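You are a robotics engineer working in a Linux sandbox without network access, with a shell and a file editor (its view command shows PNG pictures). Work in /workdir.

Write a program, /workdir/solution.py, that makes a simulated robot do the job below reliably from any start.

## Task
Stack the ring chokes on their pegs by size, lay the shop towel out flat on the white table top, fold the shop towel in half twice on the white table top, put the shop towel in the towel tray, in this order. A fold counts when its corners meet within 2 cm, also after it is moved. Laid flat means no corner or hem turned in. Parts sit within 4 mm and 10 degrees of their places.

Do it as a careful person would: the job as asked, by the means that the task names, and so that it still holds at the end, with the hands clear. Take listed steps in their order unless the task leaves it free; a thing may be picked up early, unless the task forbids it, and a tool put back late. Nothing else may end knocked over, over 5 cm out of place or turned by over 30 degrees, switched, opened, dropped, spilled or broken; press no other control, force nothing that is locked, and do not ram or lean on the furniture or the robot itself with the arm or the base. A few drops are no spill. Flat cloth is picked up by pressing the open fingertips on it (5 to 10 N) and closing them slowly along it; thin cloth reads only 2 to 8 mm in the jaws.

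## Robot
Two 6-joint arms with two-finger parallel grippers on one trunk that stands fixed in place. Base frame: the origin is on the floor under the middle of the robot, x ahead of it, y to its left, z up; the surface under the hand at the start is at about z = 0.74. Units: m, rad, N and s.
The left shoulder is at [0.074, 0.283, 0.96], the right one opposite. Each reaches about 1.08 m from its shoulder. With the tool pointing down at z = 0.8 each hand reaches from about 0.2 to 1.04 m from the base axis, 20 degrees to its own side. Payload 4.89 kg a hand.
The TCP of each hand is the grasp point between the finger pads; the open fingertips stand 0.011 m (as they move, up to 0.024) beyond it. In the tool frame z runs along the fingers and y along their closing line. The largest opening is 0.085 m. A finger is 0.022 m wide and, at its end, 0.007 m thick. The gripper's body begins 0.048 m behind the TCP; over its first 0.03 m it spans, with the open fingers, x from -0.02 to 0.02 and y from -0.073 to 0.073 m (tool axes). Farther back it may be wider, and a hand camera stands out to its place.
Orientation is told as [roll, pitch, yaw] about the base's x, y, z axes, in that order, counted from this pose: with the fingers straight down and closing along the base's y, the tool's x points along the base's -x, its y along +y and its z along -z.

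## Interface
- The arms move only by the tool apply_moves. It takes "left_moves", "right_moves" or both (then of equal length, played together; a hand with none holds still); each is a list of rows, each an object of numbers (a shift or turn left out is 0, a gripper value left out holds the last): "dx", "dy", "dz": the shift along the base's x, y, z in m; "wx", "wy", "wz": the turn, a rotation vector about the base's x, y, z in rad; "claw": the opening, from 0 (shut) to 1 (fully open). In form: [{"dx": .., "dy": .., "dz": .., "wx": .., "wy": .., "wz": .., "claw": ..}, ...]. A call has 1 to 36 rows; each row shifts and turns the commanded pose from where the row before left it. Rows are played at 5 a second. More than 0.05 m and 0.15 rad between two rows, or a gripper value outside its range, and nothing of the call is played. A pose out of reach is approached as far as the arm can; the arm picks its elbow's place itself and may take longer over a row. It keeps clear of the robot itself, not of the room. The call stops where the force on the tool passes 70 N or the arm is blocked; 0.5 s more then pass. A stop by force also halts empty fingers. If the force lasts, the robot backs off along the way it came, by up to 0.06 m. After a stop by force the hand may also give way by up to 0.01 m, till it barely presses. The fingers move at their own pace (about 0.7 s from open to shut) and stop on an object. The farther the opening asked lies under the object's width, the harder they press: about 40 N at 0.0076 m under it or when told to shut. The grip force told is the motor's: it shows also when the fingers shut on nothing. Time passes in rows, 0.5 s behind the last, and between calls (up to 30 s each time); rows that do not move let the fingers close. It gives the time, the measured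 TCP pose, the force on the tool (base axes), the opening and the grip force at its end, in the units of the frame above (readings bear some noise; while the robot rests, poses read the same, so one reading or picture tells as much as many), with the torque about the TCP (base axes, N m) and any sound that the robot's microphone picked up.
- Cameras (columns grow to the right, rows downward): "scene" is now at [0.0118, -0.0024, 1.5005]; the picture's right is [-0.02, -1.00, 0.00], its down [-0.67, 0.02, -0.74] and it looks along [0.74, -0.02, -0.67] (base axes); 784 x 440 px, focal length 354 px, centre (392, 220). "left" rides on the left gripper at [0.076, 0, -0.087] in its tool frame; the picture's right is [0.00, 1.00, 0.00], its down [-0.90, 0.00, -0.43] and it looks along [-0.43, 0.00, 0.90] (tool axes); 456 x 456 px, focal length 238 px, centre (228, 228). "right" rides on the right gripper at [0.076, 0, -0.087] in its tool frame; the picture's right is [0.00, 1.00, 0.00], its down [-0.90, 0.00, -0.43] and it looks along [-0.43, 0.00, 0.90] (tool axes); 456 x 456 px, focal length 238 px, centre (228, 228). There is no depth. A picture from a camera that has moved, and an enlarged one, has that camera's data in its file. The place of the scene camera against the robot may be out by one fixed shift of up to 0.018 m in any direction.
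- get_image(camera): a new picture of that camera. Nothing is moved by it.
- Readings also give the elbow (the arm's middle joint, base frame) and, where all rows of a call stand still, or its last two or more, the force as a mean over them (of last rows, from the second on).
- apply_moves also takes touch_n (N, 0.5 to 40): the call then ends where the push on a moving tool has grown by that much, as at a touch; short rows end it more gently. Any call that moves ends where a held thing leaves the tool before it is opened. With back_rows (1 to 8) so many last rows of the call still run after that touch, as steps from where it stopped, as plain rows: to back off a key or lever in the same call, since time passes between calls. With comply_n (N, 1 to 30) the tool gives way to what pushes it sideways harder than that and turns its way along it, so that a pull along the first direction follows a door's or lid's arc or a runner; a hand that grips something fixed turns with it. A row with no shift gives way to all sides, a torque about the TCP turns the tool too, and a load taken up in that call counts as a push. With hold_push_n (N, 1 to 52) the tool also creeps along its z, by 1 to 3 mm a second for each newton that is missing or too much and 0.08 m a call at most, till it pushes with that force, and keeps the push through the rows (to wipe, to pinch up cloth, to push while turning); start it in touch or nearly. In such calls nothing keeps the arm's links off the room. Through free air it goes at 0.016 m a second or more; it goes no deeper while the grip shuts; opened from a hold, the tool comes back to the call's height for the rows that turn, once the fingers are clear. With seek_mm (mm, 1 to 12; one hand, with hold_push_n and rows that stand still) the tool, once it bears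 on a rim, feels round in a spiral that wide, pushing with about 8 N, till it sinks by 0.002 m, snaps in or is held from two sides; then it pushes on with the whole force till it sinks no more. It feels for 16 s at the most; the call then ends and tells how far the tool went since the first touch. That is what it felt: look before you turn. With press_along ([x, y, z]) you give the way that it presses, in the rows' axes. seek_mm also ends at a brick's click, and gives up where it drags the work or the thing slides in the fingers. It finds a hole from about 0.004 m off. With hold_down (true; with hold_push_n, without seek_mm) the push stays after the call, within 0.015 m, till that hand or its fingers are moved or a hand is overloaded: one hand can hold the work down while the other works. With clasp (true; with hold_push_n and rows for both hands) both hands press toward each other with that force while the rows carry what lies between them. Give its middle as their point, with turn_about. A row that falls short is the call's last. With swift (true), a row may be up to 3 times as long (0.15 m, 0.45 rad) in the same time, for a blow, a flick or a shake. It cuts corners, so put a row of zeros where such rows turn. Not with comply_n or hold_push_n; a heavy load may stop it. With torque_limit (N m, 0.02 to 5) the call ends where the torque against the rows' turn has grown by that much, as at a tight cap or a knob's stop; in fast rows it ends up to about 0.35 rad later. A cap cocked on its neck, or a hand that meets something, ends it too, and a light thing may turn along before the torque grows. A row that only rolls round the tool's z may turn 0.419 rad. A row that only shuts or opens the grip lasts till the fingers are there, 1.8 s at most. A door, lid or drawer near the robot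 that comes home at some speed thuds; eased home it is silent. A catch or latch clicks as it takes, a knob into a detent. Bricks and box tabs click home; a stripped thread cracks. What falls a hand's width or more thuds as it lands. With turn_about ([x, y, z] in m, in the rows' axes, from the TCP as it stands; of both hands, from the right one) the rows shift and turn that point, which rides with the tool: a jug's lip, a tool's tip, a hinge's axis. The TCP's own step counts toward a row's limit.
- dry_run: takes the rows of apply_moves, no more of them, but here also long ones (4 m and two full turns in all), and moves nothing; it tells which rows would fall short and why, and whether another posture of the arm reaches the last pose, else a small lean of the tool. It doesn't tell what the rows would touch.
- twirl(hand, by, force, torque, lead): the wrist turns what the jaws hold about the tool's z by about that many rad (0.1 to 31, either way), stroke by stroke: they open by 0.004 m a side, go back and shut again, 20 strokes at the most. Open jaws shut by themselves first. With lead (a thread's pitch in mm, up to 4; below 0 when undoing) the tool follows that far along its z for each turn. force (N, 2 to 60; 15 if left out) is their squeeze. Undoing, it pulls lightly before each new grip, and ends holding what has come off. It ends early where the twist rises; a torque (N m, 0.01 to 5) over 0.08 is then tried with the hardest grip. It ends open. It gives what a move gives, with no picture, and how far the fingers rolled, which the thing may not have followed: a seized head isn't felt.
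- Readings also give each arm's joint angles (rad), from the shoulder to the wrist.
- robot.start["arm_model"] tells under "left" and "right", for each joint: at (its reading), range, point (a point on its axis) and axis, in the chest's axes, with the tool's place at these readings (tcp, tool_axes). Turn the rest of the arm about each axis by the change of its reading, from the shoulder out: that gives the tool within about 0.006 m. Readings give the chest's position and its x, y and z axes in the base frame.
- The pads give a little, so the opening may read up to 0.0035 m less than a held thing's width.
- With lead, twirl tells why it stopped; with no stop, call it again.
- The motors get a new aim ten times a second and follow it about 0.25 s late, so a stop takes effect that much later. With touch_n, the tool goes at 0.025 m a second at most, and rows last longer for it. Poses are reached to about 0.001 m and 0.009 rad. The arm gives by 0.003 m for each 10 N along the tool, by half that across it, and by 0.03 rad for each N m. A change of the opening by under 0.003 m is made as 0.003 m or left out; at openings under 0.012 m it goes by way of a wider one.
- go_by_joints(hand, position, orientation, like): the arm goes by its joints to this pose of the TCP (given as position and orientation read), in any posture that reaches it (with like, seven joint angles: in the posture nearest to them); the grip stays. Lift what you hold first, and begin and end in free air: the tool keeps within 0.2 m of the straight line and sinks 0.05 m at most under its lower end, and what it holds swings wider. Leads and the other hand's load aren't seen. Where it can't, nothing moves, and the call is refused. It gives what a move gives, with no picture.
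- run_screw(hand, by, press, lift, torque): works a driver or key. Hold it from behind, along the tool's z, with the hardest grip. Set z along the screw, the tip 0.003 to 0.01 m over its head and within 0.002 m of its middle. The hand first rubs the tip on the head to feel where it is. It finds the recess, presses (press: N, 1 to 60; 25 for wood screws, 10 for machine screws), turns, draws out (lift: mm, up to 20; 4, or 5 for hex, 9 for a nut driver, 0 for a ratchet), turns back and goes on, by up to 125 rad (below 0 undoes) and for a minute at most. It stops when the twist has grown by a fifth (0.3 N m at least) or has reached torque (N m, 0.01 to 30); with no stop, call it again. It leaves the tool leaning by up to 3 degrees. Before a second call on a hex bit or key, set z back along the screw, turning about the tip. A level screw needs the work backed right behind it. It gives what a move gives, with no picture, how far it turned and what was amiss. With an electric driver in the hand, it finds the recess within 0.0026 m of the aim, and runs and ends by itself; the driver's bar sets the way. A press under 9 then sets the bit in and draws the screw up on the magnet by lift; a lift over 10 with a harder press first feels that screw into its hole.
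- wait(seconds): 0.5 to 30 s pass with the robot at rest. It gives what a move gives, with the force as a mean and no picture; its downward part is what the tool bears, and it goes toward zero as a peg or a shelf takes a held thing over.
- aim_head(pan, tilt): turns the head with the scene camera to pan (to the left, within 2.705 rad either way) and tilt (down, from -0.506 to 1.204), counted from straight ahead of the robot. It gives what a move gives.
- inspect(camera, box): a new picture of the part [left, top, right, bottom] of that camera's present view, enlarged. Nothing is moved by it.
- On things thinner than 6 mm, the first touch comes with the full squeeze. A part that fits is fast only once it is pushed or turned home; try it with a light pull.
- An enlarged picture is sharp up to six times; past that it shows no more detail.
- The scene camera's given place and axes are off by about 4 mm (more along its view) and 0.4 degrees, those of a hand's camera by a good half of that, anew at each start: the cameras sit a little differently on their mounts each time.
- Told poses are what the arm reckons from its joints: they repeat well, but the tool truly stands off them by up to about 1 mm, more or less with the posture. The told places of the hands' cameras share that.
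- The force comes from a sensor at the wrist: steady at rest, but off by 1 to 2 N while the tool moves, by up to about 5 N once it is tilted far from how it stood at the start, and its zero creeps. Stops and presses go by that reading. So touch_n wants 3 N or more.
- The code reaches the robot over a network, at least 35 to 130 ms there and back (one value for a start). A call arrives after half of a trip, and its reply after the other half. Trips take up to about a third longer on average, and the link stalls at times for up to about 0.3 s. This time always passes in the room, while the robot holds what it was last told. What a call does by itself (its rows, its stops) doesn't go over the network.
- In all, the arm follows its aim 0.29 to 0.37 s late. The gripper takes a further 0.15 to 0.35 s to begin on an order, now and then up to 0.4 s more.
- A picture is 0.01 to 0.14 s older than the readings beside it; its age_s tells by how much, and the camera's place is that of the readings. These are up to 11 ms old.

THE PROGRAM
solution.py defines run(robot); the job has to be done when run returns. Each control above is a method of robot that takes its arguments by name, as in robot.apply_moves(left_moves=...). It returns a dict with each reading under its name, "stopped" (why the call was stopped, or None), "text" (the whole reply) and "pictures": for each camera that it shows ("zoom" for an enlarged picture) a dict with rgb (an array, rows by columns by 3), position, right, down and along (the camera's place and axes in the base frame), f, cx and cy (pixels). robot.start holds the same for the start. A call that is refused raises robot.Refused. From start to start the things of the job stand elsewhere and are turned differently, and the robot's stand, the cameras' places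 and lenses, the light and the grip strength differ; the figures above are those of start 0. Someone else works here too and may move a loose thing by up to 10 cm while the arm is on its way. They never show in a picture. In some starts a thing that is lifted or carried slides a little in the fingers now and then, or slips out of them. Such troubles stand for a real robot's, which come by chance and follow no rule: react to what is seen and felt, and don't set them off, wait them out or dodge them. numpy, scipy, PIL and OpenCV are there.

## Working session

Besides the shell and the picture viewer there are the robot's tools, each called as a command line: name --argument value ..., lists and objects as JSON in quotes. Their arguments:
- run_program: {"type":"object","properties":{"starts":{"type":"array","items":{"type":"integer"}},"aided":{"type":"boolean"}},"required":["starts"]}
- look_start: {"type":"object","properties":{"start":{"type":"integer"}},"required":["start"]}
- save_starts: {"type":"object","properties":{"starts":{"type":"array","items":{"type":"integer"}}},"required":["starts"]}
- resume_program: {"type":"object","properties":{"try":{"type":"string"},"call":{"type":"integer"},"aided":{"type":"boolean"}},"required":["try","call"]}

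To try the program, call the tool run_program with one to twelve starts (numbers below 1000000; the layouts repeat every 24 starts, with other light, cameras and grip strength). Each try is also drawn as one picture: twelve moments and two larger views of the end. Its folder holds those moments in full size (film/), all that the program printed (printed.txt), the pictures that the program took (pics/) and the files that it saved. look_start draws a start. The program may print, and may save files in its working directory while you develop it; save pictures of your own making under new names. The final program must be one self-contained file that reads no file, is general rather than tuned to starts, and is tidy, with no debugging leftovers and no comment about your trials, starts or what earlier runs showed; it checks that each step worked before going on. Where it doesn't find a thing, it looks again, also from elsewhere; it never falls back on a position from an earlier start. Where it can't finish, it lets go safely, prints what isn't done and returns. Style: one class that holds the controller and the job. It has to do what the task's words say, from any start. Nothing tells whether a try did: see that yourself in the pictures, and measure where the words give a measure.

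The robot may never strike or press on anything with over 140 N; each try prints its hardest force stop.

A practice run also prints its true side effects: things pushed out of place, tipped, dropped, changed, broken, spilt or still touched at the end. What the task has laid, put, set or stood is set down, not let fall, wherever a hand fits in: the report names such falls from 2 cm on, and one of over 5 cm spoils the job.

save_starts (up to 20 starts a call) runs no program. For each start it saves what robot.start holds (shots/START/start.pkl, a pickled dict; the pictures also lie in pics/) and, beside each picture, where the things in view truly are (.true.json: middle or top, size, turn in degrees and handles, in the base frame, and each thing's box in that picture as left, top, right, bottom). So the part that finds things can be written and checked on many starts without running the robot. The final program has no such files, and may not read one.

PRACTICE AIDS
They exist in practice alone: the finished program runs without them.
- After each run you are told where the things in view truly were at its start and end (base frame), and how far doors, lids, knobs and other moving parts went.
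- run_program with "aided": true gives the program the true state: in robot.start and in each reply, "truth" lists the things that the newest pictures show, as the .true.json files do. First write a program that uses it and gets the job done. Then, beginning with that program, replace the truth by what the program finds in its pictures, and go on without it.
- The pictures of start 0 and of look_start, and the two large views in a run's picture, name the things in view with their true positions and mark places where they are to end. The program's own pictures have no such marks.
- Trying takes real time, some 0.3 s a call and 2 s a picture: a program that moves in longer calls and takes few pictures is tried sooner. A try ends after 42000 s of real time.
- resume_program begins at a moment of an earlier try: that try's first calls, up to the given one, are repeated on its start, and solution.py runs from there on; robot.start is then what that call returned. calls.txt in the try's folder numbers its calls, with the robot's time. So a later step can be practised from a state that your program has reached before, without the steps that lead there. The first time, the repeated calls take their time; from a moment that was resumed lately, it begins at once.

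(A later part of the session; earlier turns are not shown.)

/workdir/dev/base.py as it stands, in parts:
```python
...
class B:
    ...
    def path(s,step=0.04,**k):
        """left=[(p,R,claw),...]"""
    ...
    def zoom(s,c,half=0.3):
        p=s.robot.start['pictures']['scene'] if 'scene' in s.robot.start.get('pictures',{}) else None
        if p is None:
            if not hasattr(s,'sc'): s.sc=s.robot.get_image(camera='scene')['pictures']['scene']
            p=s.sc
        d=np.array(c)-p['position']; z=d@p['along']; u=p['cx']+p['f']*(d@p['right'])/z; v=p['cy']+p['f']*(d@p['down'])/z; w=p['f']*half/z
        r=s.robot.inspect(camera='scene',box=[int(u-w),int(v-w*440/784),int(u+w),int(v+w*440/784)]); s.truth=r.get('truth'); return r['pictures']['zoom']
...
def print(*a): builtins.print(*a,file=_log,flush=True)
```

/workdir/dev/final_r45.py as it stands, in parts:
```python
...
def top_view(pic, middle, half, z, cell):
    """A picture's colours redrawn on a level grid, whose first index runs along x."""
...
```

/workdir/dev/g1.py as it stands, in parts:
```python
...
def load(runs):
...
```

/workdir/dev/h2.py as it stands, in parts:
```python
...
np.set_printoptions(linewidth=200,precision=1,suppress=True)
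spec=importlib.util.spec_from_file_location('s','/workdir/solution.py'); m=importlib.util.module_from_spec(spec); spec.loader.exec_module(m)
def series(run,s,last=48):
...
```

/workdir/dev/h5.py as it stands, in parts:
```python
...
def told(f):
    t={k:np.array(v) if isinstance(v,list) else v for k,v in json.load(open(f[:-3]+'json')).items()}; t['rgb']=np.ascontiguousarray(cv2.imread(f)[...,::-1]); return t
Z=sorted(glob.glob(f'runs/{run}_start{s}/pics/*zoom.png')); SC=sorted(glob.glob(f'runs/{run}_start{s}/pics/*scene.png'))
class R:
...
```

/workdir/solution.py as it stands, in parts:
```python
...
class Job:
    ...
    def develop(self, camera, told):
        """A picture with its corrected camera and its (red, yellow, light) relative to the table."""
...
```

View /workdir/dev/v.png

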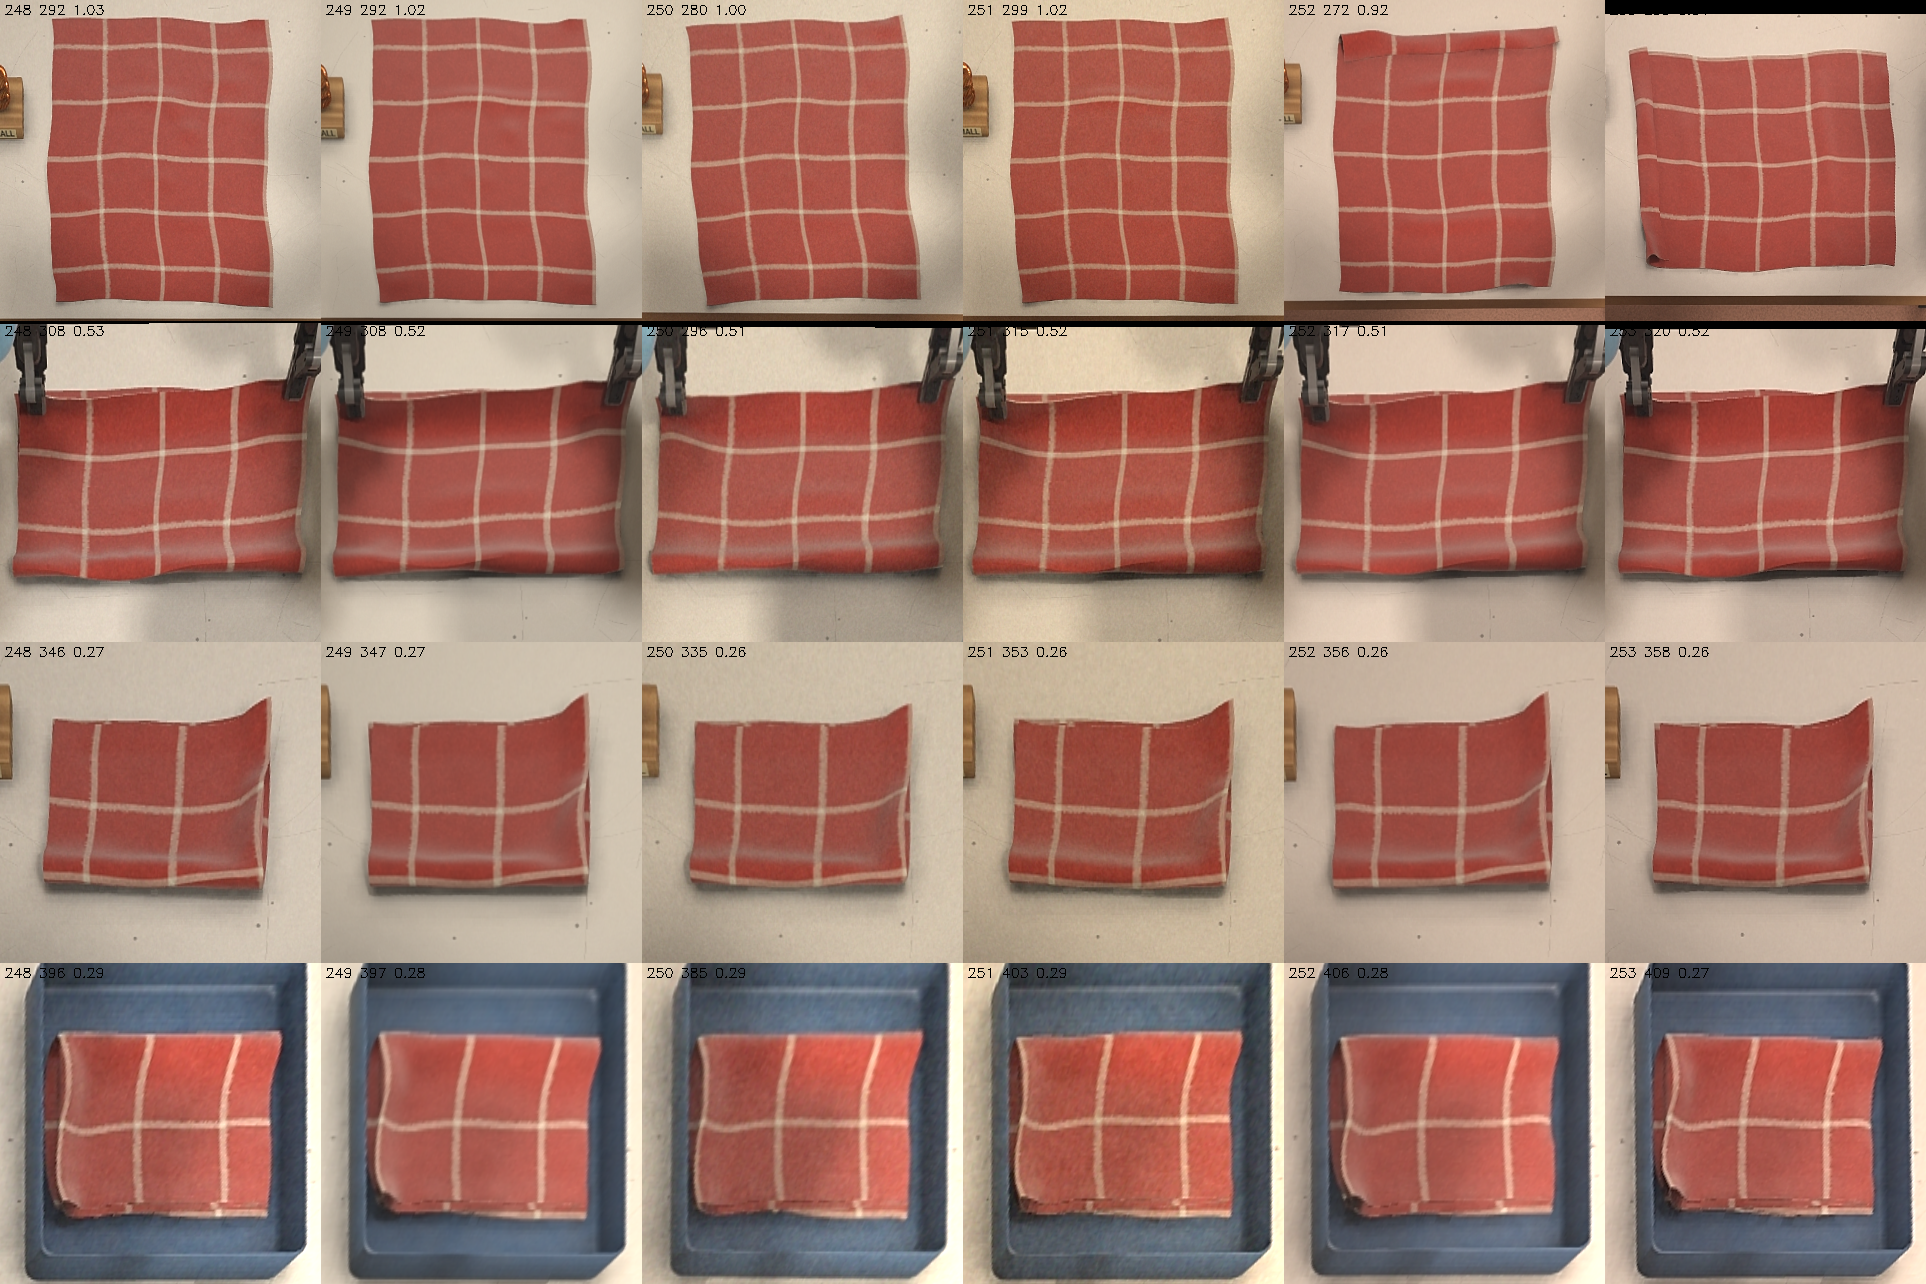

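View /workdir/dev/v2.png

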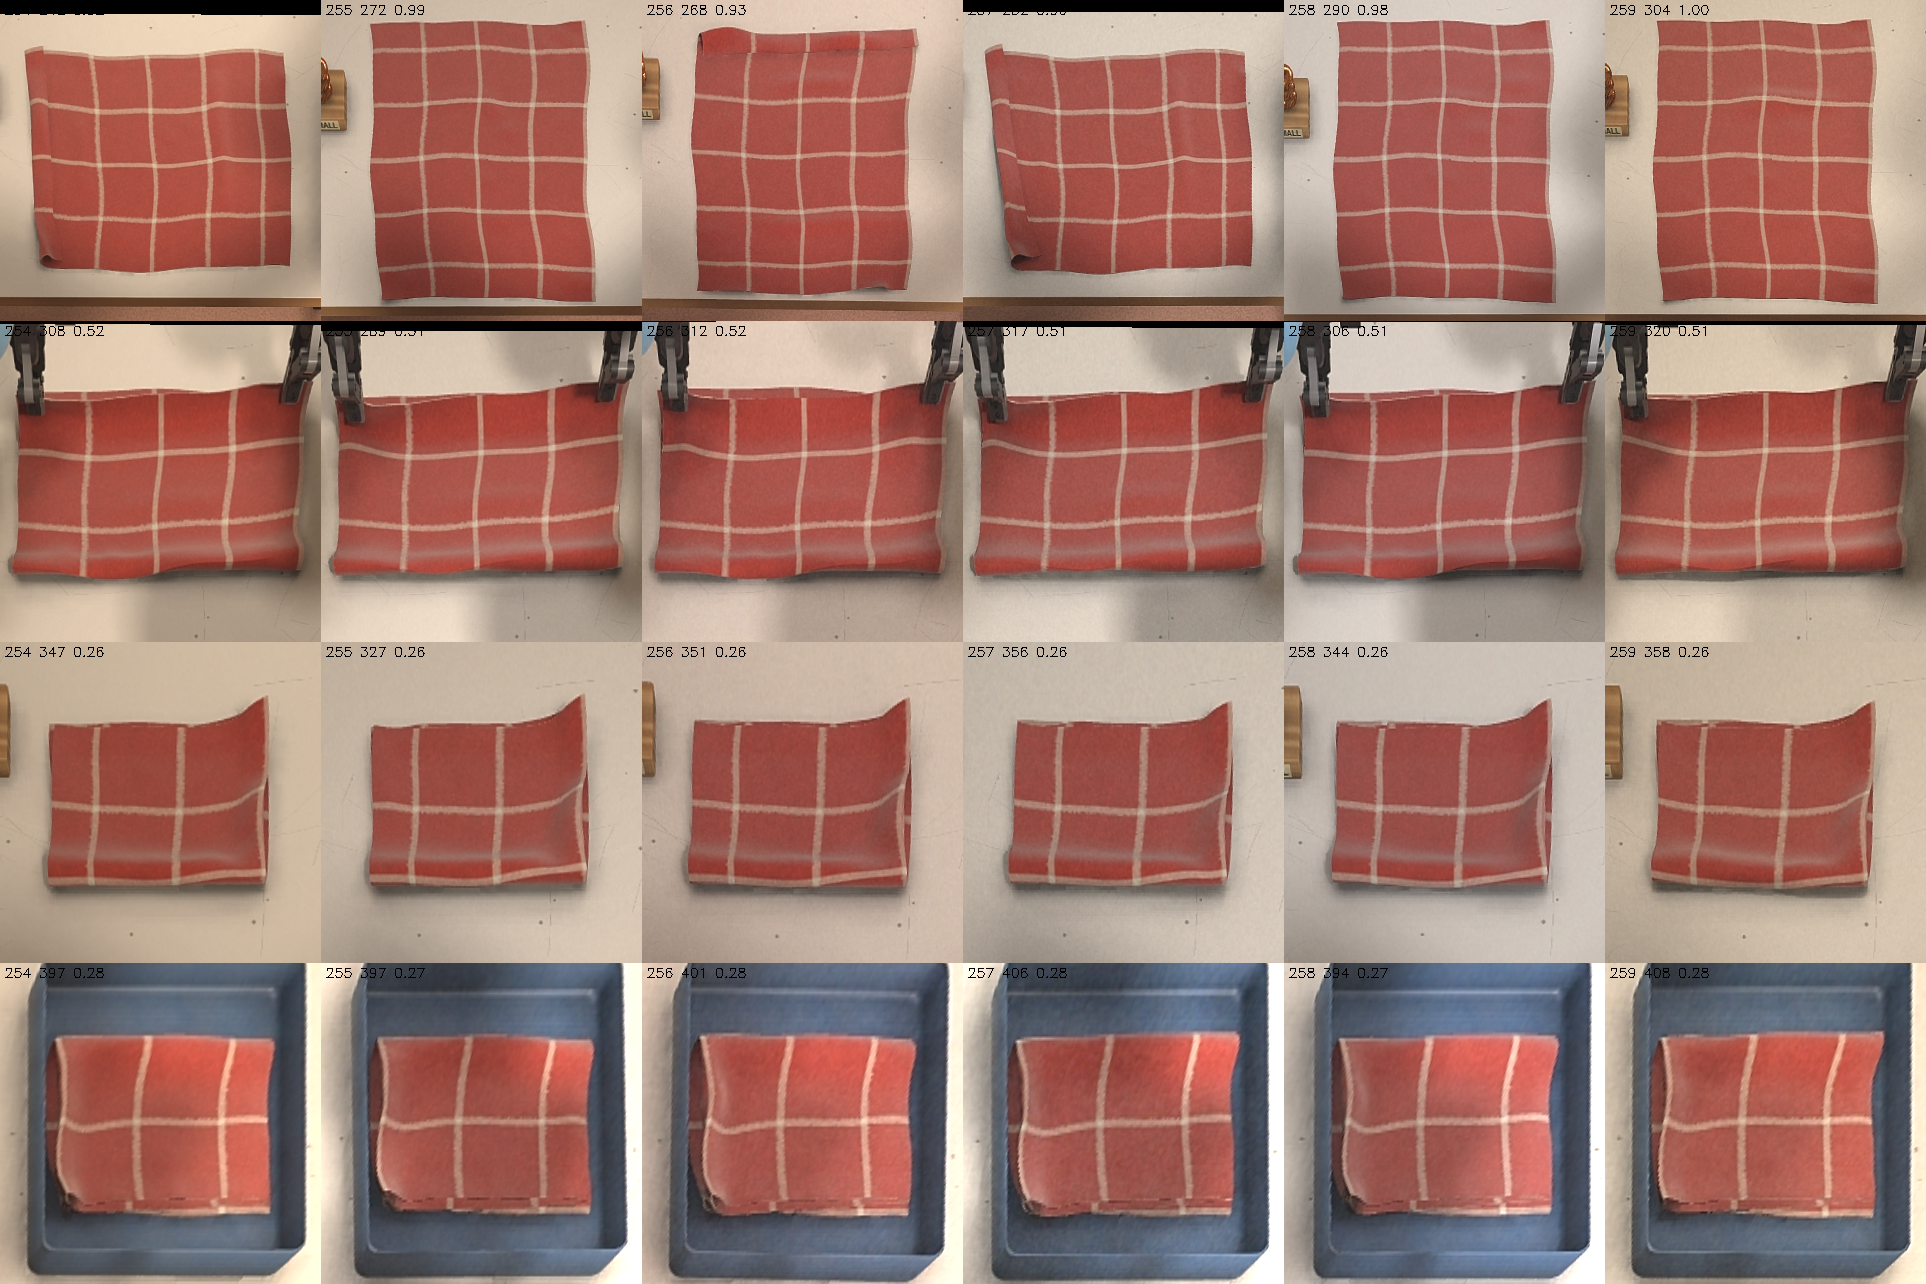

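```bash
cd /workdir; cat > dev/h7.py <<'E'
# h7.py out run starts : the picture in which the towel was accepted as flat (two scene pictures in a row, before fold 1)
import sys,cv2,numpy as np
sys.path.insert(0,'dev')
from h2 import series,m
out,run=sys.argv[1:3]; T=[]
for s in sys.argv[3].split(','):
    job,S=series(run,s); num=[int(x[0][-12:-9]) for x in S]
    i=max(i for i in range(len(S)-2) if S[i][3]>.95 and num[i+1]==num[i]+1 and num[i+2]==num[i]+2)
    f,pic,w,a=S[i]; print(s,num[i],round(a,3),np.round(w.sides*1000))
    pic.colours=pic.told['rgb'].astype(np.float32)
    im=np.nan_to_num(m.top_view(pic,w.middle,.28,.742,.28/160).colours)[::-1,::-1,::-1]; im=np.clip(im*200/np.percentile(im,90),0,255).astype(np.uint8).copy()
    cv2.putText(im,f'{s} {num[i]}',(4,24),0,.5,(0,0,255),1); T.append(im)
n=6
cv2.imwrite(out,np.vstack([np.hstack(T[i:i+n]) for i in range(0,len(T),n)]))
E
python3 dev/h7.py dev/v.png 046 248,249,250,251,252,253,254,255,256,257,258,259; python3 dev/h7.py dev/v2.png 045 236,237,238,239,240,241,242,243,244,245,246,247; python3 -c "
import cv2,numpy as np
cv2.imwrite('dev/v.png',np.vstack([cv2.imread('dev/v2.png'),cv2.imread('dev/v.png')]))"; sed -n 239,333p dev/p_rings.py
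```

```text
236 297 1.015 [348. 461. 349. 455.]
237 294 1.001 [347. 459. 344. 452.]
238 284 1.008 [347. 461. 344. 455.]
239 300 1.003 [346. 461. 341. 452.]
240 302 1.003 [344. 459. 348. 452.]
241 297 1.005 [348. 459. 348. 454.]
242 296 0.995 [344. 458. 343. 451.]
243 293 1.012 [344. 463. 349. 456.]
244 303 0.987 [345. 453. 342. 451.]
245 291 1.002 [347. 458. 343. 453.]
246 304 0.992 [344. 457. 343. 450.]
247 288 1.008 [345. 462. 345. 457.]
    def pick_choke(self, plan):
        """Look at a choke from close by and take it; returns its middle in the hand's axes, or None."""
        size, centre = plan.choke.size, plan.choke.centre
        width = 2 * CHOKE_RADIUS[size]
        self.travel({"left": self.within_reach("left", plan.pose + (0, 0, 0.085, 0, 0, 0))},
                    opening=width + np.clip(2 * plan.room + 0.004, 0.008, 0.016), height=0.085)
        seen = self.fit_choke(self.look_around("left", centre, 0.05), centre, size, search=0.008)
        print("  hover", np.round((seen.centre - centre) * 1000, 1), round(seen.quality, 2), self.vs_truth(seen.centre))  # DEV
        if seen.quality < 0.35:
            return None
        pose = plan.pose + np.r_[seen.centre - centre, 0, 0, 0]
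        self.move({"left": [pose + (0, 0, 0.028, 0, 0, 0)]})
        self.settle_at("left", pose + (0, 0, 0.028, 0, 0, 0))
        self.move({"left": [pose]}, step=0.005, touch_n=5)
        if self.pose("left")[2] > pose[2] + 0.003:
            print("  blocked", self.pose("left") - pose)  # DEV
            return None
        self.grip(["left"], 0)
        pose = self.pose("left")
        print("  width", self.opening("left"), self.now["left_grasp_force"], np.round((pose - plan.pose)[:3] * 1000, 1))  # DEV
        if abs(self.opening("left") - width) > 0.004:
            self.grip(["left"], width + 0.012)
            return None
        return turn_of(pose).inv().apply(seen.centre - pose[:3]) * (1, 0, 1)

    def holds_choke(self, size):
        return abs(self.opening("left") - 2 * CHOKE_RADIUS[size]) < 0.005

    @staticmethod
    def carrying(grasp, held, centre, yaw):
        """The pose with another yaw that has a held choke level at some place."""
        pose = np.r_[centre, yaw, Rotation.from_rotvec([0, 0, yaw - grasp[3]]).apply(np.r_[grasp[4:], 0])[:2]]
        pose[:3] -= turn_of(pose).apply(held)
        return pose

    def set_choke_down(self, size, grasp, held):
        """Put a held choke on a free spot of the table, to be taken anew."""
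        spot = self.free_spot("left", self.board.middle - 0.16 * self.board.across, 0.06)
        self.travel({"left": self.carrying(grasp, held, np.r_[spot, self.table_z + 0.04], grasp[3])})
        self.move({"left": [self.shifted("left", (0, 0, -0.05))]}, step=0.005, touch_n=4)
        self.grip(["left"], 2 * CHOKE_RADIUS[size] + 0.014)

    def thread_choke(self, size, over, held):
        """Lower a held choke from over its peg onto the stack; tells whether it came to rest there."""
        peg, height, off_hand = self.pegs[size], CHOKE_HEIGHT[size], turn_of(over).apply(held)[2]
        seat = self.table_z + BOARD_THICKNESS + (peg.count + 0.5) * height - off_hand
        for attempt in range(3):
            if attempt:
                self.play({"left": [{}, {}]}, hold_push_n=6, seek_mm=4, press_along=DOWN)
                print("  seek", self.now["text"].split(chr(10))[0][:250], self.now["stopped"], self.pose("left")[2] - seat)  # DEV
            if self.pose("left")[2] > seat + 0.001:
                self.move({"left": [self.shifted("left", (0, 0, seat - 0.004 - self.pose("left")[2]))]},
                          step=0.005, touch_n=4)
            print("  thread", np.round((self.pose("left")[2] - seat) * 1000, 1), self.force("left"), np.round((self.pose("left") - over)[:2] * 1000, 1))  # DEV
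            z = self.pose("left")[2]
            around_peg = z + off_hand < peg.top - 0.003
            if not self.holds_choke(size):
                peg.count += int(around_peg)
                return around_peg
            if z < seat + 0.003 or attempt and around_peg:
                peg.xy = peg.xy + np.clip((self.pose("left") - over)[:2] / 2, -0.001, 0.001)
                peg.count += 1 + max(0, round((z - seat) / height))
                return True
        return False

    def stack_choke(self, plan):
        """Take one choke to its peg; tells whether it is on."""
        size, peg = plan.choke.size, self.pegs[plan.choke.size]
        held = self.pick_choke(plan)
        if held is None:
            return False
        grasp = self.pose("left")
        clear = max(other.top for other in self.pegs) + CHOKE_HEIGHT[size] / 2 + 0.008
        yaws = bearing(self.board.across) + np.array([-1, 1]) * np.pi / 2
        yaw = min(yaws, key=lambda yaw: abs(yaw - grasp[3]))
        before = np.r_[peg.xy - 0.11 * self.board.across, clear]
        self.travel({"left": self.carrying(grasp, held, before, yaw)}, height=0.08)
        if not self.holds_choke(size):
            print("  LOST")  # DEV
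            return False
        over = self.carrying(grasp, held, np.r_[peg.xy, clear], yaw)
        if self.spare_reach("left", over) < 0 or np.hypot(*grasp[4:]) > 0.35:
            self.set_choke_down(size, grasp, held)
            return False
        self.move({"left": [over, over - (0, 0, clear - peg.top - CHOKE_HEIGHT[size] / 2 - 0.004, 0, 0, 0)]}, rest=2)
        self.settle_at("left", np.r_[over[:2], self.pose("left")[2], over[3:]])
        threaded = self.holds_choke(size) and self.thread_choke(size, over, held)
        kept = not threaded and self.holds_choke(size)
        if not kept:                           # jaws that have lost a choke shut on the peg
            self.grip(["left"], 2 * CHOKE_RADIUS[size] + 0.012)
        self.move({"left": [np.r_[self.pose("left")[:2], over[2:]]]})
        if kept and self.holds_choke(size):
            self.set_choke_down(size, grasp, held)
        return threaded
Traceback (most recent call last):
  File "/workdir/dev/h7.py", line 8, in <module>
    i=max(i for i in range(len(S)-2) if S[i][3]>.95 and num[i+1]==num[i]+1 and num[i+2]==num[i]+2)
ValueError: max() iterable argument is empty
```

View /workdir/dev/v.png

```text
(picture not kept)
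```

```bash
cd /workdir; python3 - <<'E'
import sys
sys.path.insert(0,'dev')
from h2 import series
for s in (248,252,253,254,256,257):
    job,S=series('046',str(s))
    print(s,[(f[-12:-9], round(a,2), int(w.outline[:,0].min()*1000)) for f,pic,w,a in S if a>.45][:18])
E
ls runs/046_start252/pics/*.png | wc -l; ls runs/045_start240/pics/*.png | wc -l; grep -c inspect runs/046_start252/calls.txt runs/045_start240/calls.txt; grep -n inspect runs/046_start252/calls.txt | sed -n 25,70p | cut -d: -f2 | awk '{printf "%s ", $1}'; echo; ls runs/046_start252/pics/*.png | xargs -n1 basename | cut -c1-3 | tr '\n' ' '
```

```text
248 [('199', np.float64(0.48), 682), ('204', np.float64(0.48), 682), ('210', np.float64(0.48), 682), ('211', np.float64(0.47), 682), ('213', np.float64(0.47), 682), ('223', np.float64(0.51), 572), ('224', np.float64(0.52), 566), ('225', np.float64(0.51), 566), ('243', np.float64(0.94), 628), ('253', np.float64(0.94), 596), ('254', np.float64(0.94), 596), ('263', np.float64(0.95), 564), ('280', np.float64(1.03), 594), ('289', np.float64(1.03), 606), ('291', np.float64(1.03), 606), ('292', np.float64(1.03), 606), ('301', np.float64(1.03), 569), ('308', np.float64(0.53), 798)]
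252 [('220', np.float64(0.47), 620), ('225', np.float64(0.47), 620), ('231', np.float64(0.47), 618), ('233', np.float64(0.46), 619), ('234', np.float64(0.46), 619), ('244', np.float64(0.49), 560), ('262', np.float64(0.92), 624), ('272', np.float64(0.92), 596), ('273', np.float64(0.92), 594), ('282', np.float64(0.93), 562), ('299', np.float64(1.0), 594), ('300', np.float64(1.0), 594), ('301', np.float64(1.0), 594), ('310', np.float64(1.0), 566), ('317', np.float64(0.51), 795), ('322', np.float64(0.5), 793), ('323', np.float64(0.5), 794), ('333', np.float64(0.51), 602)]
253 [('164', np.float64(0.46), 629), ('213', np.float64(0.46), 629), ('218', np.float64(0.46), 630), ('225', np.float64(0.46), 630), ('226', np.float64(0.45), 629), ('227', np.float64(0.45), 630), ('237', np.float64(0.47), 550), ('255', np.float64(0.91), 614), ('265', np.float64(0.91), 582), ('266', np.float64(0.91), 582), ('275', np.float64(0.92), 552), ('292', np.float64(0.99), 578), ('302', np.float64(0.99), 594), ('303', np.float64(0.99), 594), ('304', np.float64(0.99), 594), ('313', np.float64(0.99), 554), ('320', np.float64(0.52), 780), ('325', np.float64(0.5), 784)]
254 [('099', np.float64(0.47), 622), ('201', np.float64(0.47), 622), ('205', np.float64(0.47), 622), ('212', np.float64(0.47), 622), ('213', np.float64(0.46), 622), ('214', np.float64(0.46), 622), ('224', np.float64(0.47), 551), ('242', np.float64(0.92), 616), ('252', np.float64(0.92), 584), ('253', np.float64(0.92), 584), ('263', np.float64(0.93), 552), ('280', np.float64(1.0), 578), ('290', np.float64(1.0), 593), ('291', np.float64(1.0), 592), ('292', np.float64(1.0), 592), ('301', np.float64(1.0), 556), ('308', np.float64(0.52), 780), ('313', np.float64(0.5), 786)]
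256 [('216', np.float64(0.47), 652), ('221', np.float64(0.47), 652), ('227', np.float64(0.47), 652), ('228', np.float64(0.46), 652), ('229', np.float64(0.46), 652), ('239', np.float64(0.47), 562), ('257', np.float64(0.93), 628), ('267', np.float64(0.93), 598), ('268', np.float64(0.93), 598), ('278', np.float64(0.93), 564), ('294', np.float64(1.01), 592), ('295', np.float64(1.01), 592), ('296', np.float64(1.01), 592), ('306', np.float64(1.01), 567), ('312', np.float64(0.52), 795), ('318', np.float64(0.5), 804), ('319', np.float64(0.5), 804), ('329', np.float64(0.52), 606)]
257 [('211', np.float64(0.46), 642), ('216', np.float64(0.46), 642), ('222', np.float64(0.46), 642), ('223', np.float64(0.45), 642), ('224', np.float64(0.45), 642), ('234', np.float64(0.48), 542), ('252', np.float64(0.9), 608), ('262', np.float64(0.92), 580), ('263', np.float64(0.92), 580), ('273', np.float64(0.92), 546), ('290', np.float64(1.0), 578), ('299', np.float64(1.0), 594), ('300', np.float64(1.0), 594), ('301', np.float64(1.0), 594), ('311', np.float64(1.0), 552), ('317', np.float64(0.51), 782), ('323', np.float64(0.5), 780), ('324', np.float64(0.5), 780)]
75
79
runs/046_start252/calls.txt:71
runs/045_start240/calls.txt:75
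69 85 98 111 122 139 153 169 186 188 190 191 196 197 198 207 223 232 233 242 257 258 259 268 274 279 280 289 290 291 292 301 310 311 312 313 322 326 327 336 348 349 350 351 352 353 
000 000 000 004 005 010 013 015 018 020 023 025 027 030 031 033 036 038 041 043 046 048 051 053 056 059 067 069 086 105 121 136 148 168 183 201 220 223 225 226 231 233 234 244 262 272 273 282 299 300 301 310 317 322 323 333 334 335 336 346 356 357 358 359 368 373 374 383 396 397 398 399 400 401 406 
```

```bash
cd /workdir; sed -i 's/    i=max(i for i in range(len(S)-2) if S\[i\]\[3\]>.95.*/    i=max(i for i in range(len(S)) if S[i][3]>.95)-1/' dev/h7.py; python3 dev/h7.py dev/v.png 046 248,249,250,251,252,253,254,255,256,257,258,259; cat > dev/h8.py <<'E'
# h8.py runs : choke picks per try (close looks of the left hand after the pegs were found), and the scene surveys between them
import sys,glob,json,re,numpy as np
for run in sys.argv[1:]:
  for d in sorted(glob.glob(f'runs/{run}_start*')):
    seq=[]
    for f in sorted(glob.glob(d+'/pics/*zoom.json')):
        t=json.load(open(f)); k=int(f[-13:-10]); p=np.array(t['position'])
        seq.append((k,'S' if p[2]>1.4 else 'h',p))
    hand=[x for x in seq if x[1]=='h']; last=hand[-1][0]
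    s=''.join(x[1] for x in seq if x[0]<=last)
    print(d[-3:],s,[x[0] for x in hand[-12:]])
E
python3 dev/h8.py 045 046
```

```text
248 292 1.025 [349. 464. 346. 459.]
249 292 1.016 [347. 461. 346. 459.]
250 280 1.002 [344. 459. 348. 454.]
251 299 1.017 [346. 462. 348. 457.]
252 301 0.999 [345. 456. 347. 451.]
253 304 0.989 [344. 454. 347. 449.]
254 292 0.998 [346. 456. 344. 451.]
255 272 0.986 [345. 454. 346. 447.]
256 296 1.01 [345. 461. 346. 458.]
257 301 0.998 [348. 457. 344. 451.]
258 290 0.984 [343. 457. 340. 450.]
259 304 1.001 [347. 460. 345. 455.]
236 SShhhhhhhSShhhhhhhhhShhhhhhhhhSh [52, 55, 60, 74, 95, 115, 134, 148, 164, 178, 190, 210]
237 SShhhhhhhSShhhhhhhhhShhhhhhhhhShSh [54, 60, 76, 92, 107, 121, 134, 151, 167, 183, 192, 209]
238 SShhhhhhhSShhhhhhhhhShhhhhhhhhSh [52, 55, 60, 72, 89, 109, 120, 132, 151, 163, 178, 198]
239 SShhhhhhhSShhhhhhhhhShShhhhhhhhShSh [55, 60, 74, 86, 106, 118, 133, 148, 161, 175, 199, 215]
240 SShhhhhhhSShhhhhhhhhShhhhhShShhhhhSh [59, 76, 96, 108, 121, 134, 146, 165, 176, 191, 205, 224]
241 SShhhhhhhSShhhhhhhhhShhhhhhhhShSh [51, 53, 59, 78, 97, 113, 129, 145, 162, 174, 195, 211]
242 SShhhhhhhSShhhhhhhhhShhhhhhhhhSh [51, 53, 58, 75, 88, 100, 119, 138, 157, 175, 193, 209]
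243 SShhhhhhhSShhhhhhhhhShhhhhhhhhSh [52, 55, 60, 80, 99, 116, 131, 150, 162, 178, 192, 212]
244 SShhhhhhhSShhhhhhhhhhShhhhhhhhShShhSh [62, 75, 94, 109, 124, 139, 158, 176, 185, 201, 204, 217]
245 SShhhhhhhSShhhhhhhhhShhhhhhhhhSh [52, 54, 60, 77, 92, 108, 127, 139, 158, 174, 188, 205]
246 SShhhhhhhSShhhhhhhhhShhhhhhhhhSh [51, 53, 59, 79, 95, 111, 127, 147, 165, 183, 200, 220]
247 SShhhhhhhSShhhhhhhhhShhhhhhhhhSh [52, 55, 60, 76, 90, 111, 131, 144, 159, 171, 186, 203]
248 SShhhhhhhSShhhhhhhhhShhhhhhhhhSh [53, 55, 60, 74, 90, 103, 123, 136, 154, 173, 185, 202]
249 SShhhhhhhSShhhhhhhhhShhhhhhhhhSh [53, 55, 61, 80, 96, 115, 132, 144, 159, 176, 191, 205]
250 SShhhhhhhSShhhhhhhhhShhhhhhhhhSh [53, 55, 60, 78, 92, 104, 118, 133, 148, 166, 179, 199]
251 SShhhhhhhSShhhhhhhhhShhhhhhhhhSh [51, 53, 59, 78, 94, 113, 133, 148, 162, 177, 194, 211]
252 SShhhhhhhSShhhhhhhhhShShhhhhhhhhSh [53, 59, 69, 86, 105, 121, 136, 148, 168, 183, 201, 223]
253 SShhhhhhhSShhhhhhhhhShhhhhhhShhhSh [53, 59, 75, 94, 110, 127, 142, 154, 167, 181, 196, 216]
254 SShhhhhhhSShhhhhhhhhShhhShhhhhhhSh [53, 59, 71, 88, 101, 117, 133, 145, 157, 172, 183, 203]
255 SShhhhhhhSShhhhhhhhhShhhhhhhhhSh [53, 55, 61, 76, 92, 109, 121, 136, 151, 166, 180, 194]
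256 SShhhhhhhSShhhhhhhhhShhhhhhhhhSh [51, 53, 59, 79, 96, 115, 135, 152, 169, 186, 202, 218]
257 SShhhhhhhSShhhhhhhhhShhhhhhhhhSh [53, 55, 61, 77, 95, 112, 127, 147, 165, 182, 197, 213]
258 SShhhhhhhSShhhhhhhhhShhhhhhhhhSh [52, 54, 59, 79, 99, 112, 123, 138, 152, 172, 183, 201]
259 SShhhhhhhSShhhhhhhhhShhShhhhhhhhSh [54, 60, 80, 94, 110, 130, 145, 160, 173, 185, 199, 214]
```

View /workdir/dev/v.png

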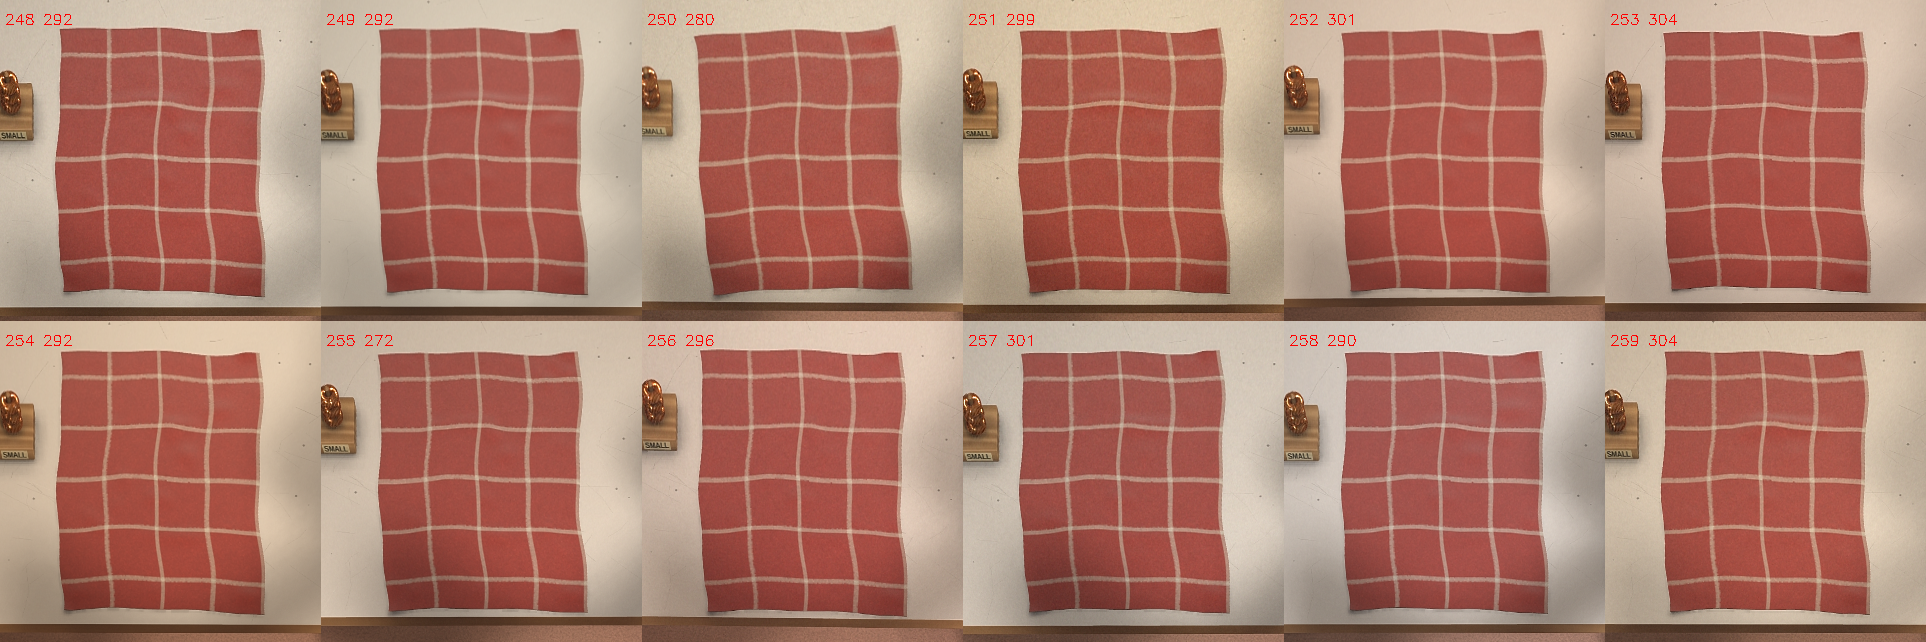

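```bash
cd /workdir; cat > dev/h9.py <<'E'
# h9.py : the close look before each extra survey, and the surveys before and after it
import sys,glob,json,re,cv2,numpy as np,importlib.util
spec=importlib.util.spec_from_file_location('s','/workdir/solution.py'); m=importlib.util.module_from_spec(spec); spec.loader.exec_module(m)
rows=[]
for run,s in [('045',237),('045',239),('045',240),('045',241),('045',244),('046',252),('046',253),('046',254),('046',259)]:
    d=f'runs/{run}_start{s}'; F=sorted(glob.glob(d+'/pics/*zoom.png')); J=[json.load(open(f[:-3]+'json')) for f in F]
    kind=['S' if t['position'][2]>1.4 else 'h' for t in J]; last=max(i for i,k in enumerate(kind) if k=='h')
    calls=[l.split() for l in open(d+'/calls.txt') if l[0].isdigit()]; ins=[i for i,c in enumerate(calls) if c[3]=='inspect']
    surveys=[i for i in range(19,last) if kind[i]=='S']
    for i in surveys[1:-1]:
        ts=[float(c[1]) for c in calls[ins[i-1]:ins[i]+1]]; print(s,F[i-1][-12:-9],np.round(np.diff(ts),1))
        job=object.__new__(m.Job); job.mount={'scene':np.zeros(6)}; job.white={}; job.table_z=.74; job.table=np.array([[.6,-.7],[1.18,.45]])
        T=[cv2.resize(cv2.imread(F[i-1]),(260,260),interpolation=cv2.INTER_AREA)]
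        for k in (max(j for j in surveys if j<i),i):
            t={q:np.array(v) for q,v in J[k].items()}; t['rgb']=cv2.imread(F[k])[...,::-1]; pic=job.develop('scene',t); pic.colours=t['rgb'].astype(np.float32)
            T.append(cv2.resize(np.nan_to_num(m.top_view(pic,(.82,.24),.26,.748,.002).colours)[::-1,::-1,::-1].astype(np.uint8),(260,260)))
        im=np.hstack(T); im=np.clip(im*1.3,0,255).astype(np.uint8); cv2.putText(im,f'{s} {F[i-1][-12:-9]}',(4,18),0,.6,(255,0,0),2); rows.append(im)
if len(rows)%2: rows.append(np.zeros_like(rows[0]))
cv2.imwrite('dev/v.png',np.vstack([np.hstack(rows[i:i+2]) for i in range(0,len(rows),2)]))
E
python3 dev/h9.py
```

```text
237 183 [1.3 2.1 1.7 1.7 3.3 0.1]
239 060 [1.4 1.2 1.1 1.2 2.2 2.  2.2 3.6 0.1]
239 175 [1.4 1.1 1.2 1.2 2.2 2.1 2.4 1.9 1.2 1.2 1.2 2.2 1.3 1.2 4.2 3.1 3.  4.5
 0. ]
240 121 [1.3 1.2 1.1 1.1 2.2 2.  1.8 3.  0.1]
240 134 [1.4 1.1 1.1 1.1 2.2 1.9 1.9 3.2 0.1]
241 174 [1.3 1.  1.1 1.  2.1 2.  2.3 1.8 2.1 1.3 1.  3.9 3.  2.9 4.  0. ]
244 176 [1.4 2.1 2.  2.1 2.8 0.1]
244 185 [1.3 1.2 1.1 1.2 2.1 2.3 2.5 1.9 2.5 1.4 1.1 3.4 0.1]
252 059 [1.3 2.1 1.6 1.7 3.4 0.1]
253 154 [1.3 1.  1.1 1.  2.1 2.  1.6 2.4 0.1]
254 088 [1.3 1.1 1.2 1.1 2.2 1.9 1.7 3.5 0.1]
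259 080 [1.4 1.2 1.2 1.2 2.2 2.  1.8 3.4 0.2]
```

View /workdir/dev/v.png

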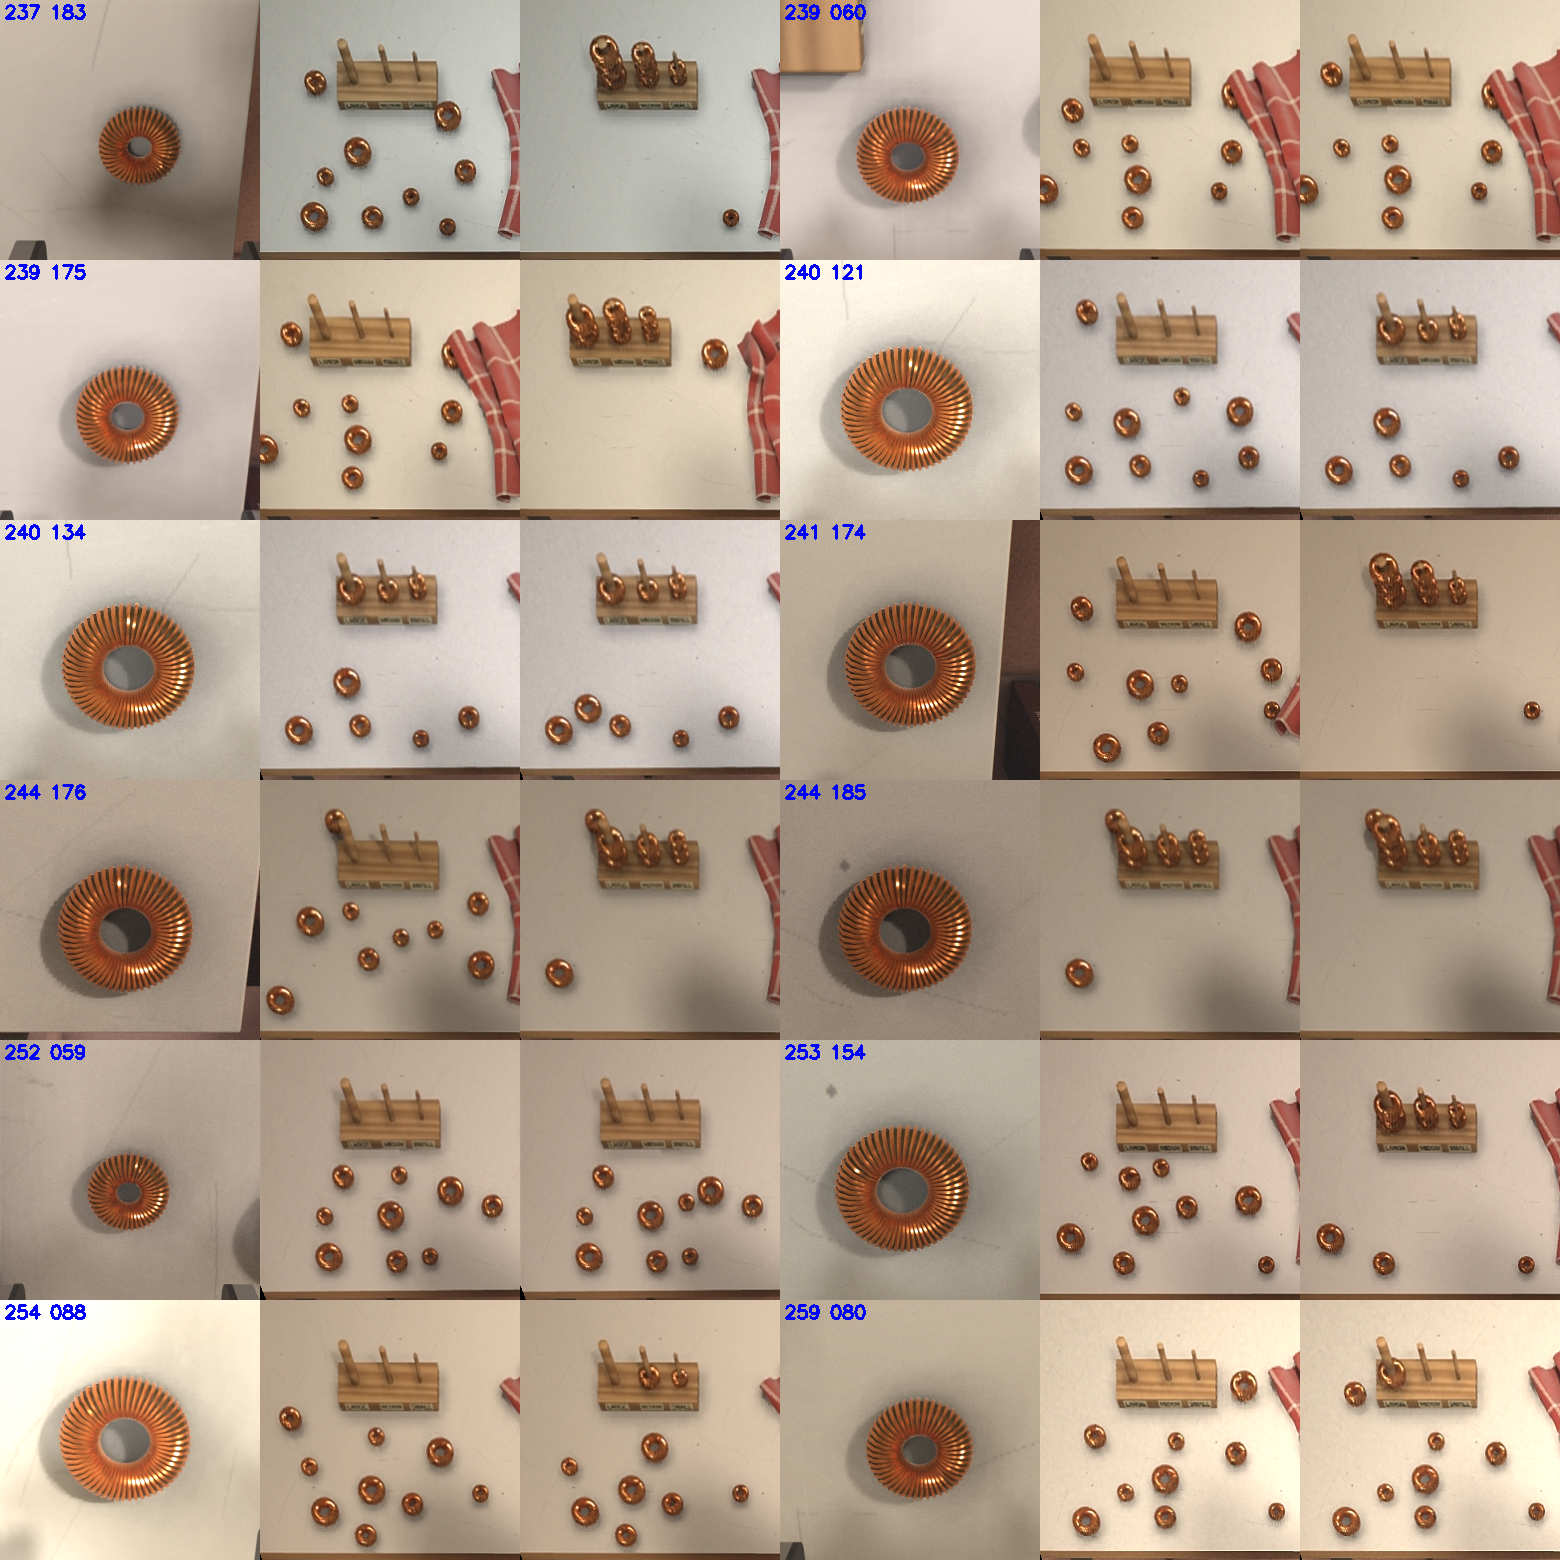

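```bash
cd /workdir; md5sum solution.py dev/final_r45.py runs/045_start236/solution.py runs/046_start259/solution.py; grep -nE "DEV|truth|open\(|pickle|imwrite|import " solution.py; grep -n "print(" solution.py; grep -c "^class " solution.py; python3 -m pyflakes solution.py 2>/dev/null; cat runs/04[56]_start*/printed.txt | sort | uniq -c
```

```text
bfee0f886a858eb5b9f43f9f89804a32  solution.py
bfee0f886a858eb5b9f43f9f89804a32  dev/final_r45.py
bfee0f886a858eb5b9f43f9f89804a32  runs/045_start236/solution.py
bfee0f886a858eb5b9f43f9f89804a32  runs/046_start259/solution.py
7:from types import SimpleNamespace
9:import cv2
10:import numpy as np
11:from scipy import ndimage, optimize
12:from scipy.spatial.transform import Rotation
1403:            print(f"Stopped, as {trouble}.")
1407:                print(f"The hands could not be drawn back, as {trouble}.")
1409:        print(f"Not done: {'; '.join(undone)}." if undone else "The job is done.")
1
     24 The job is done.
```

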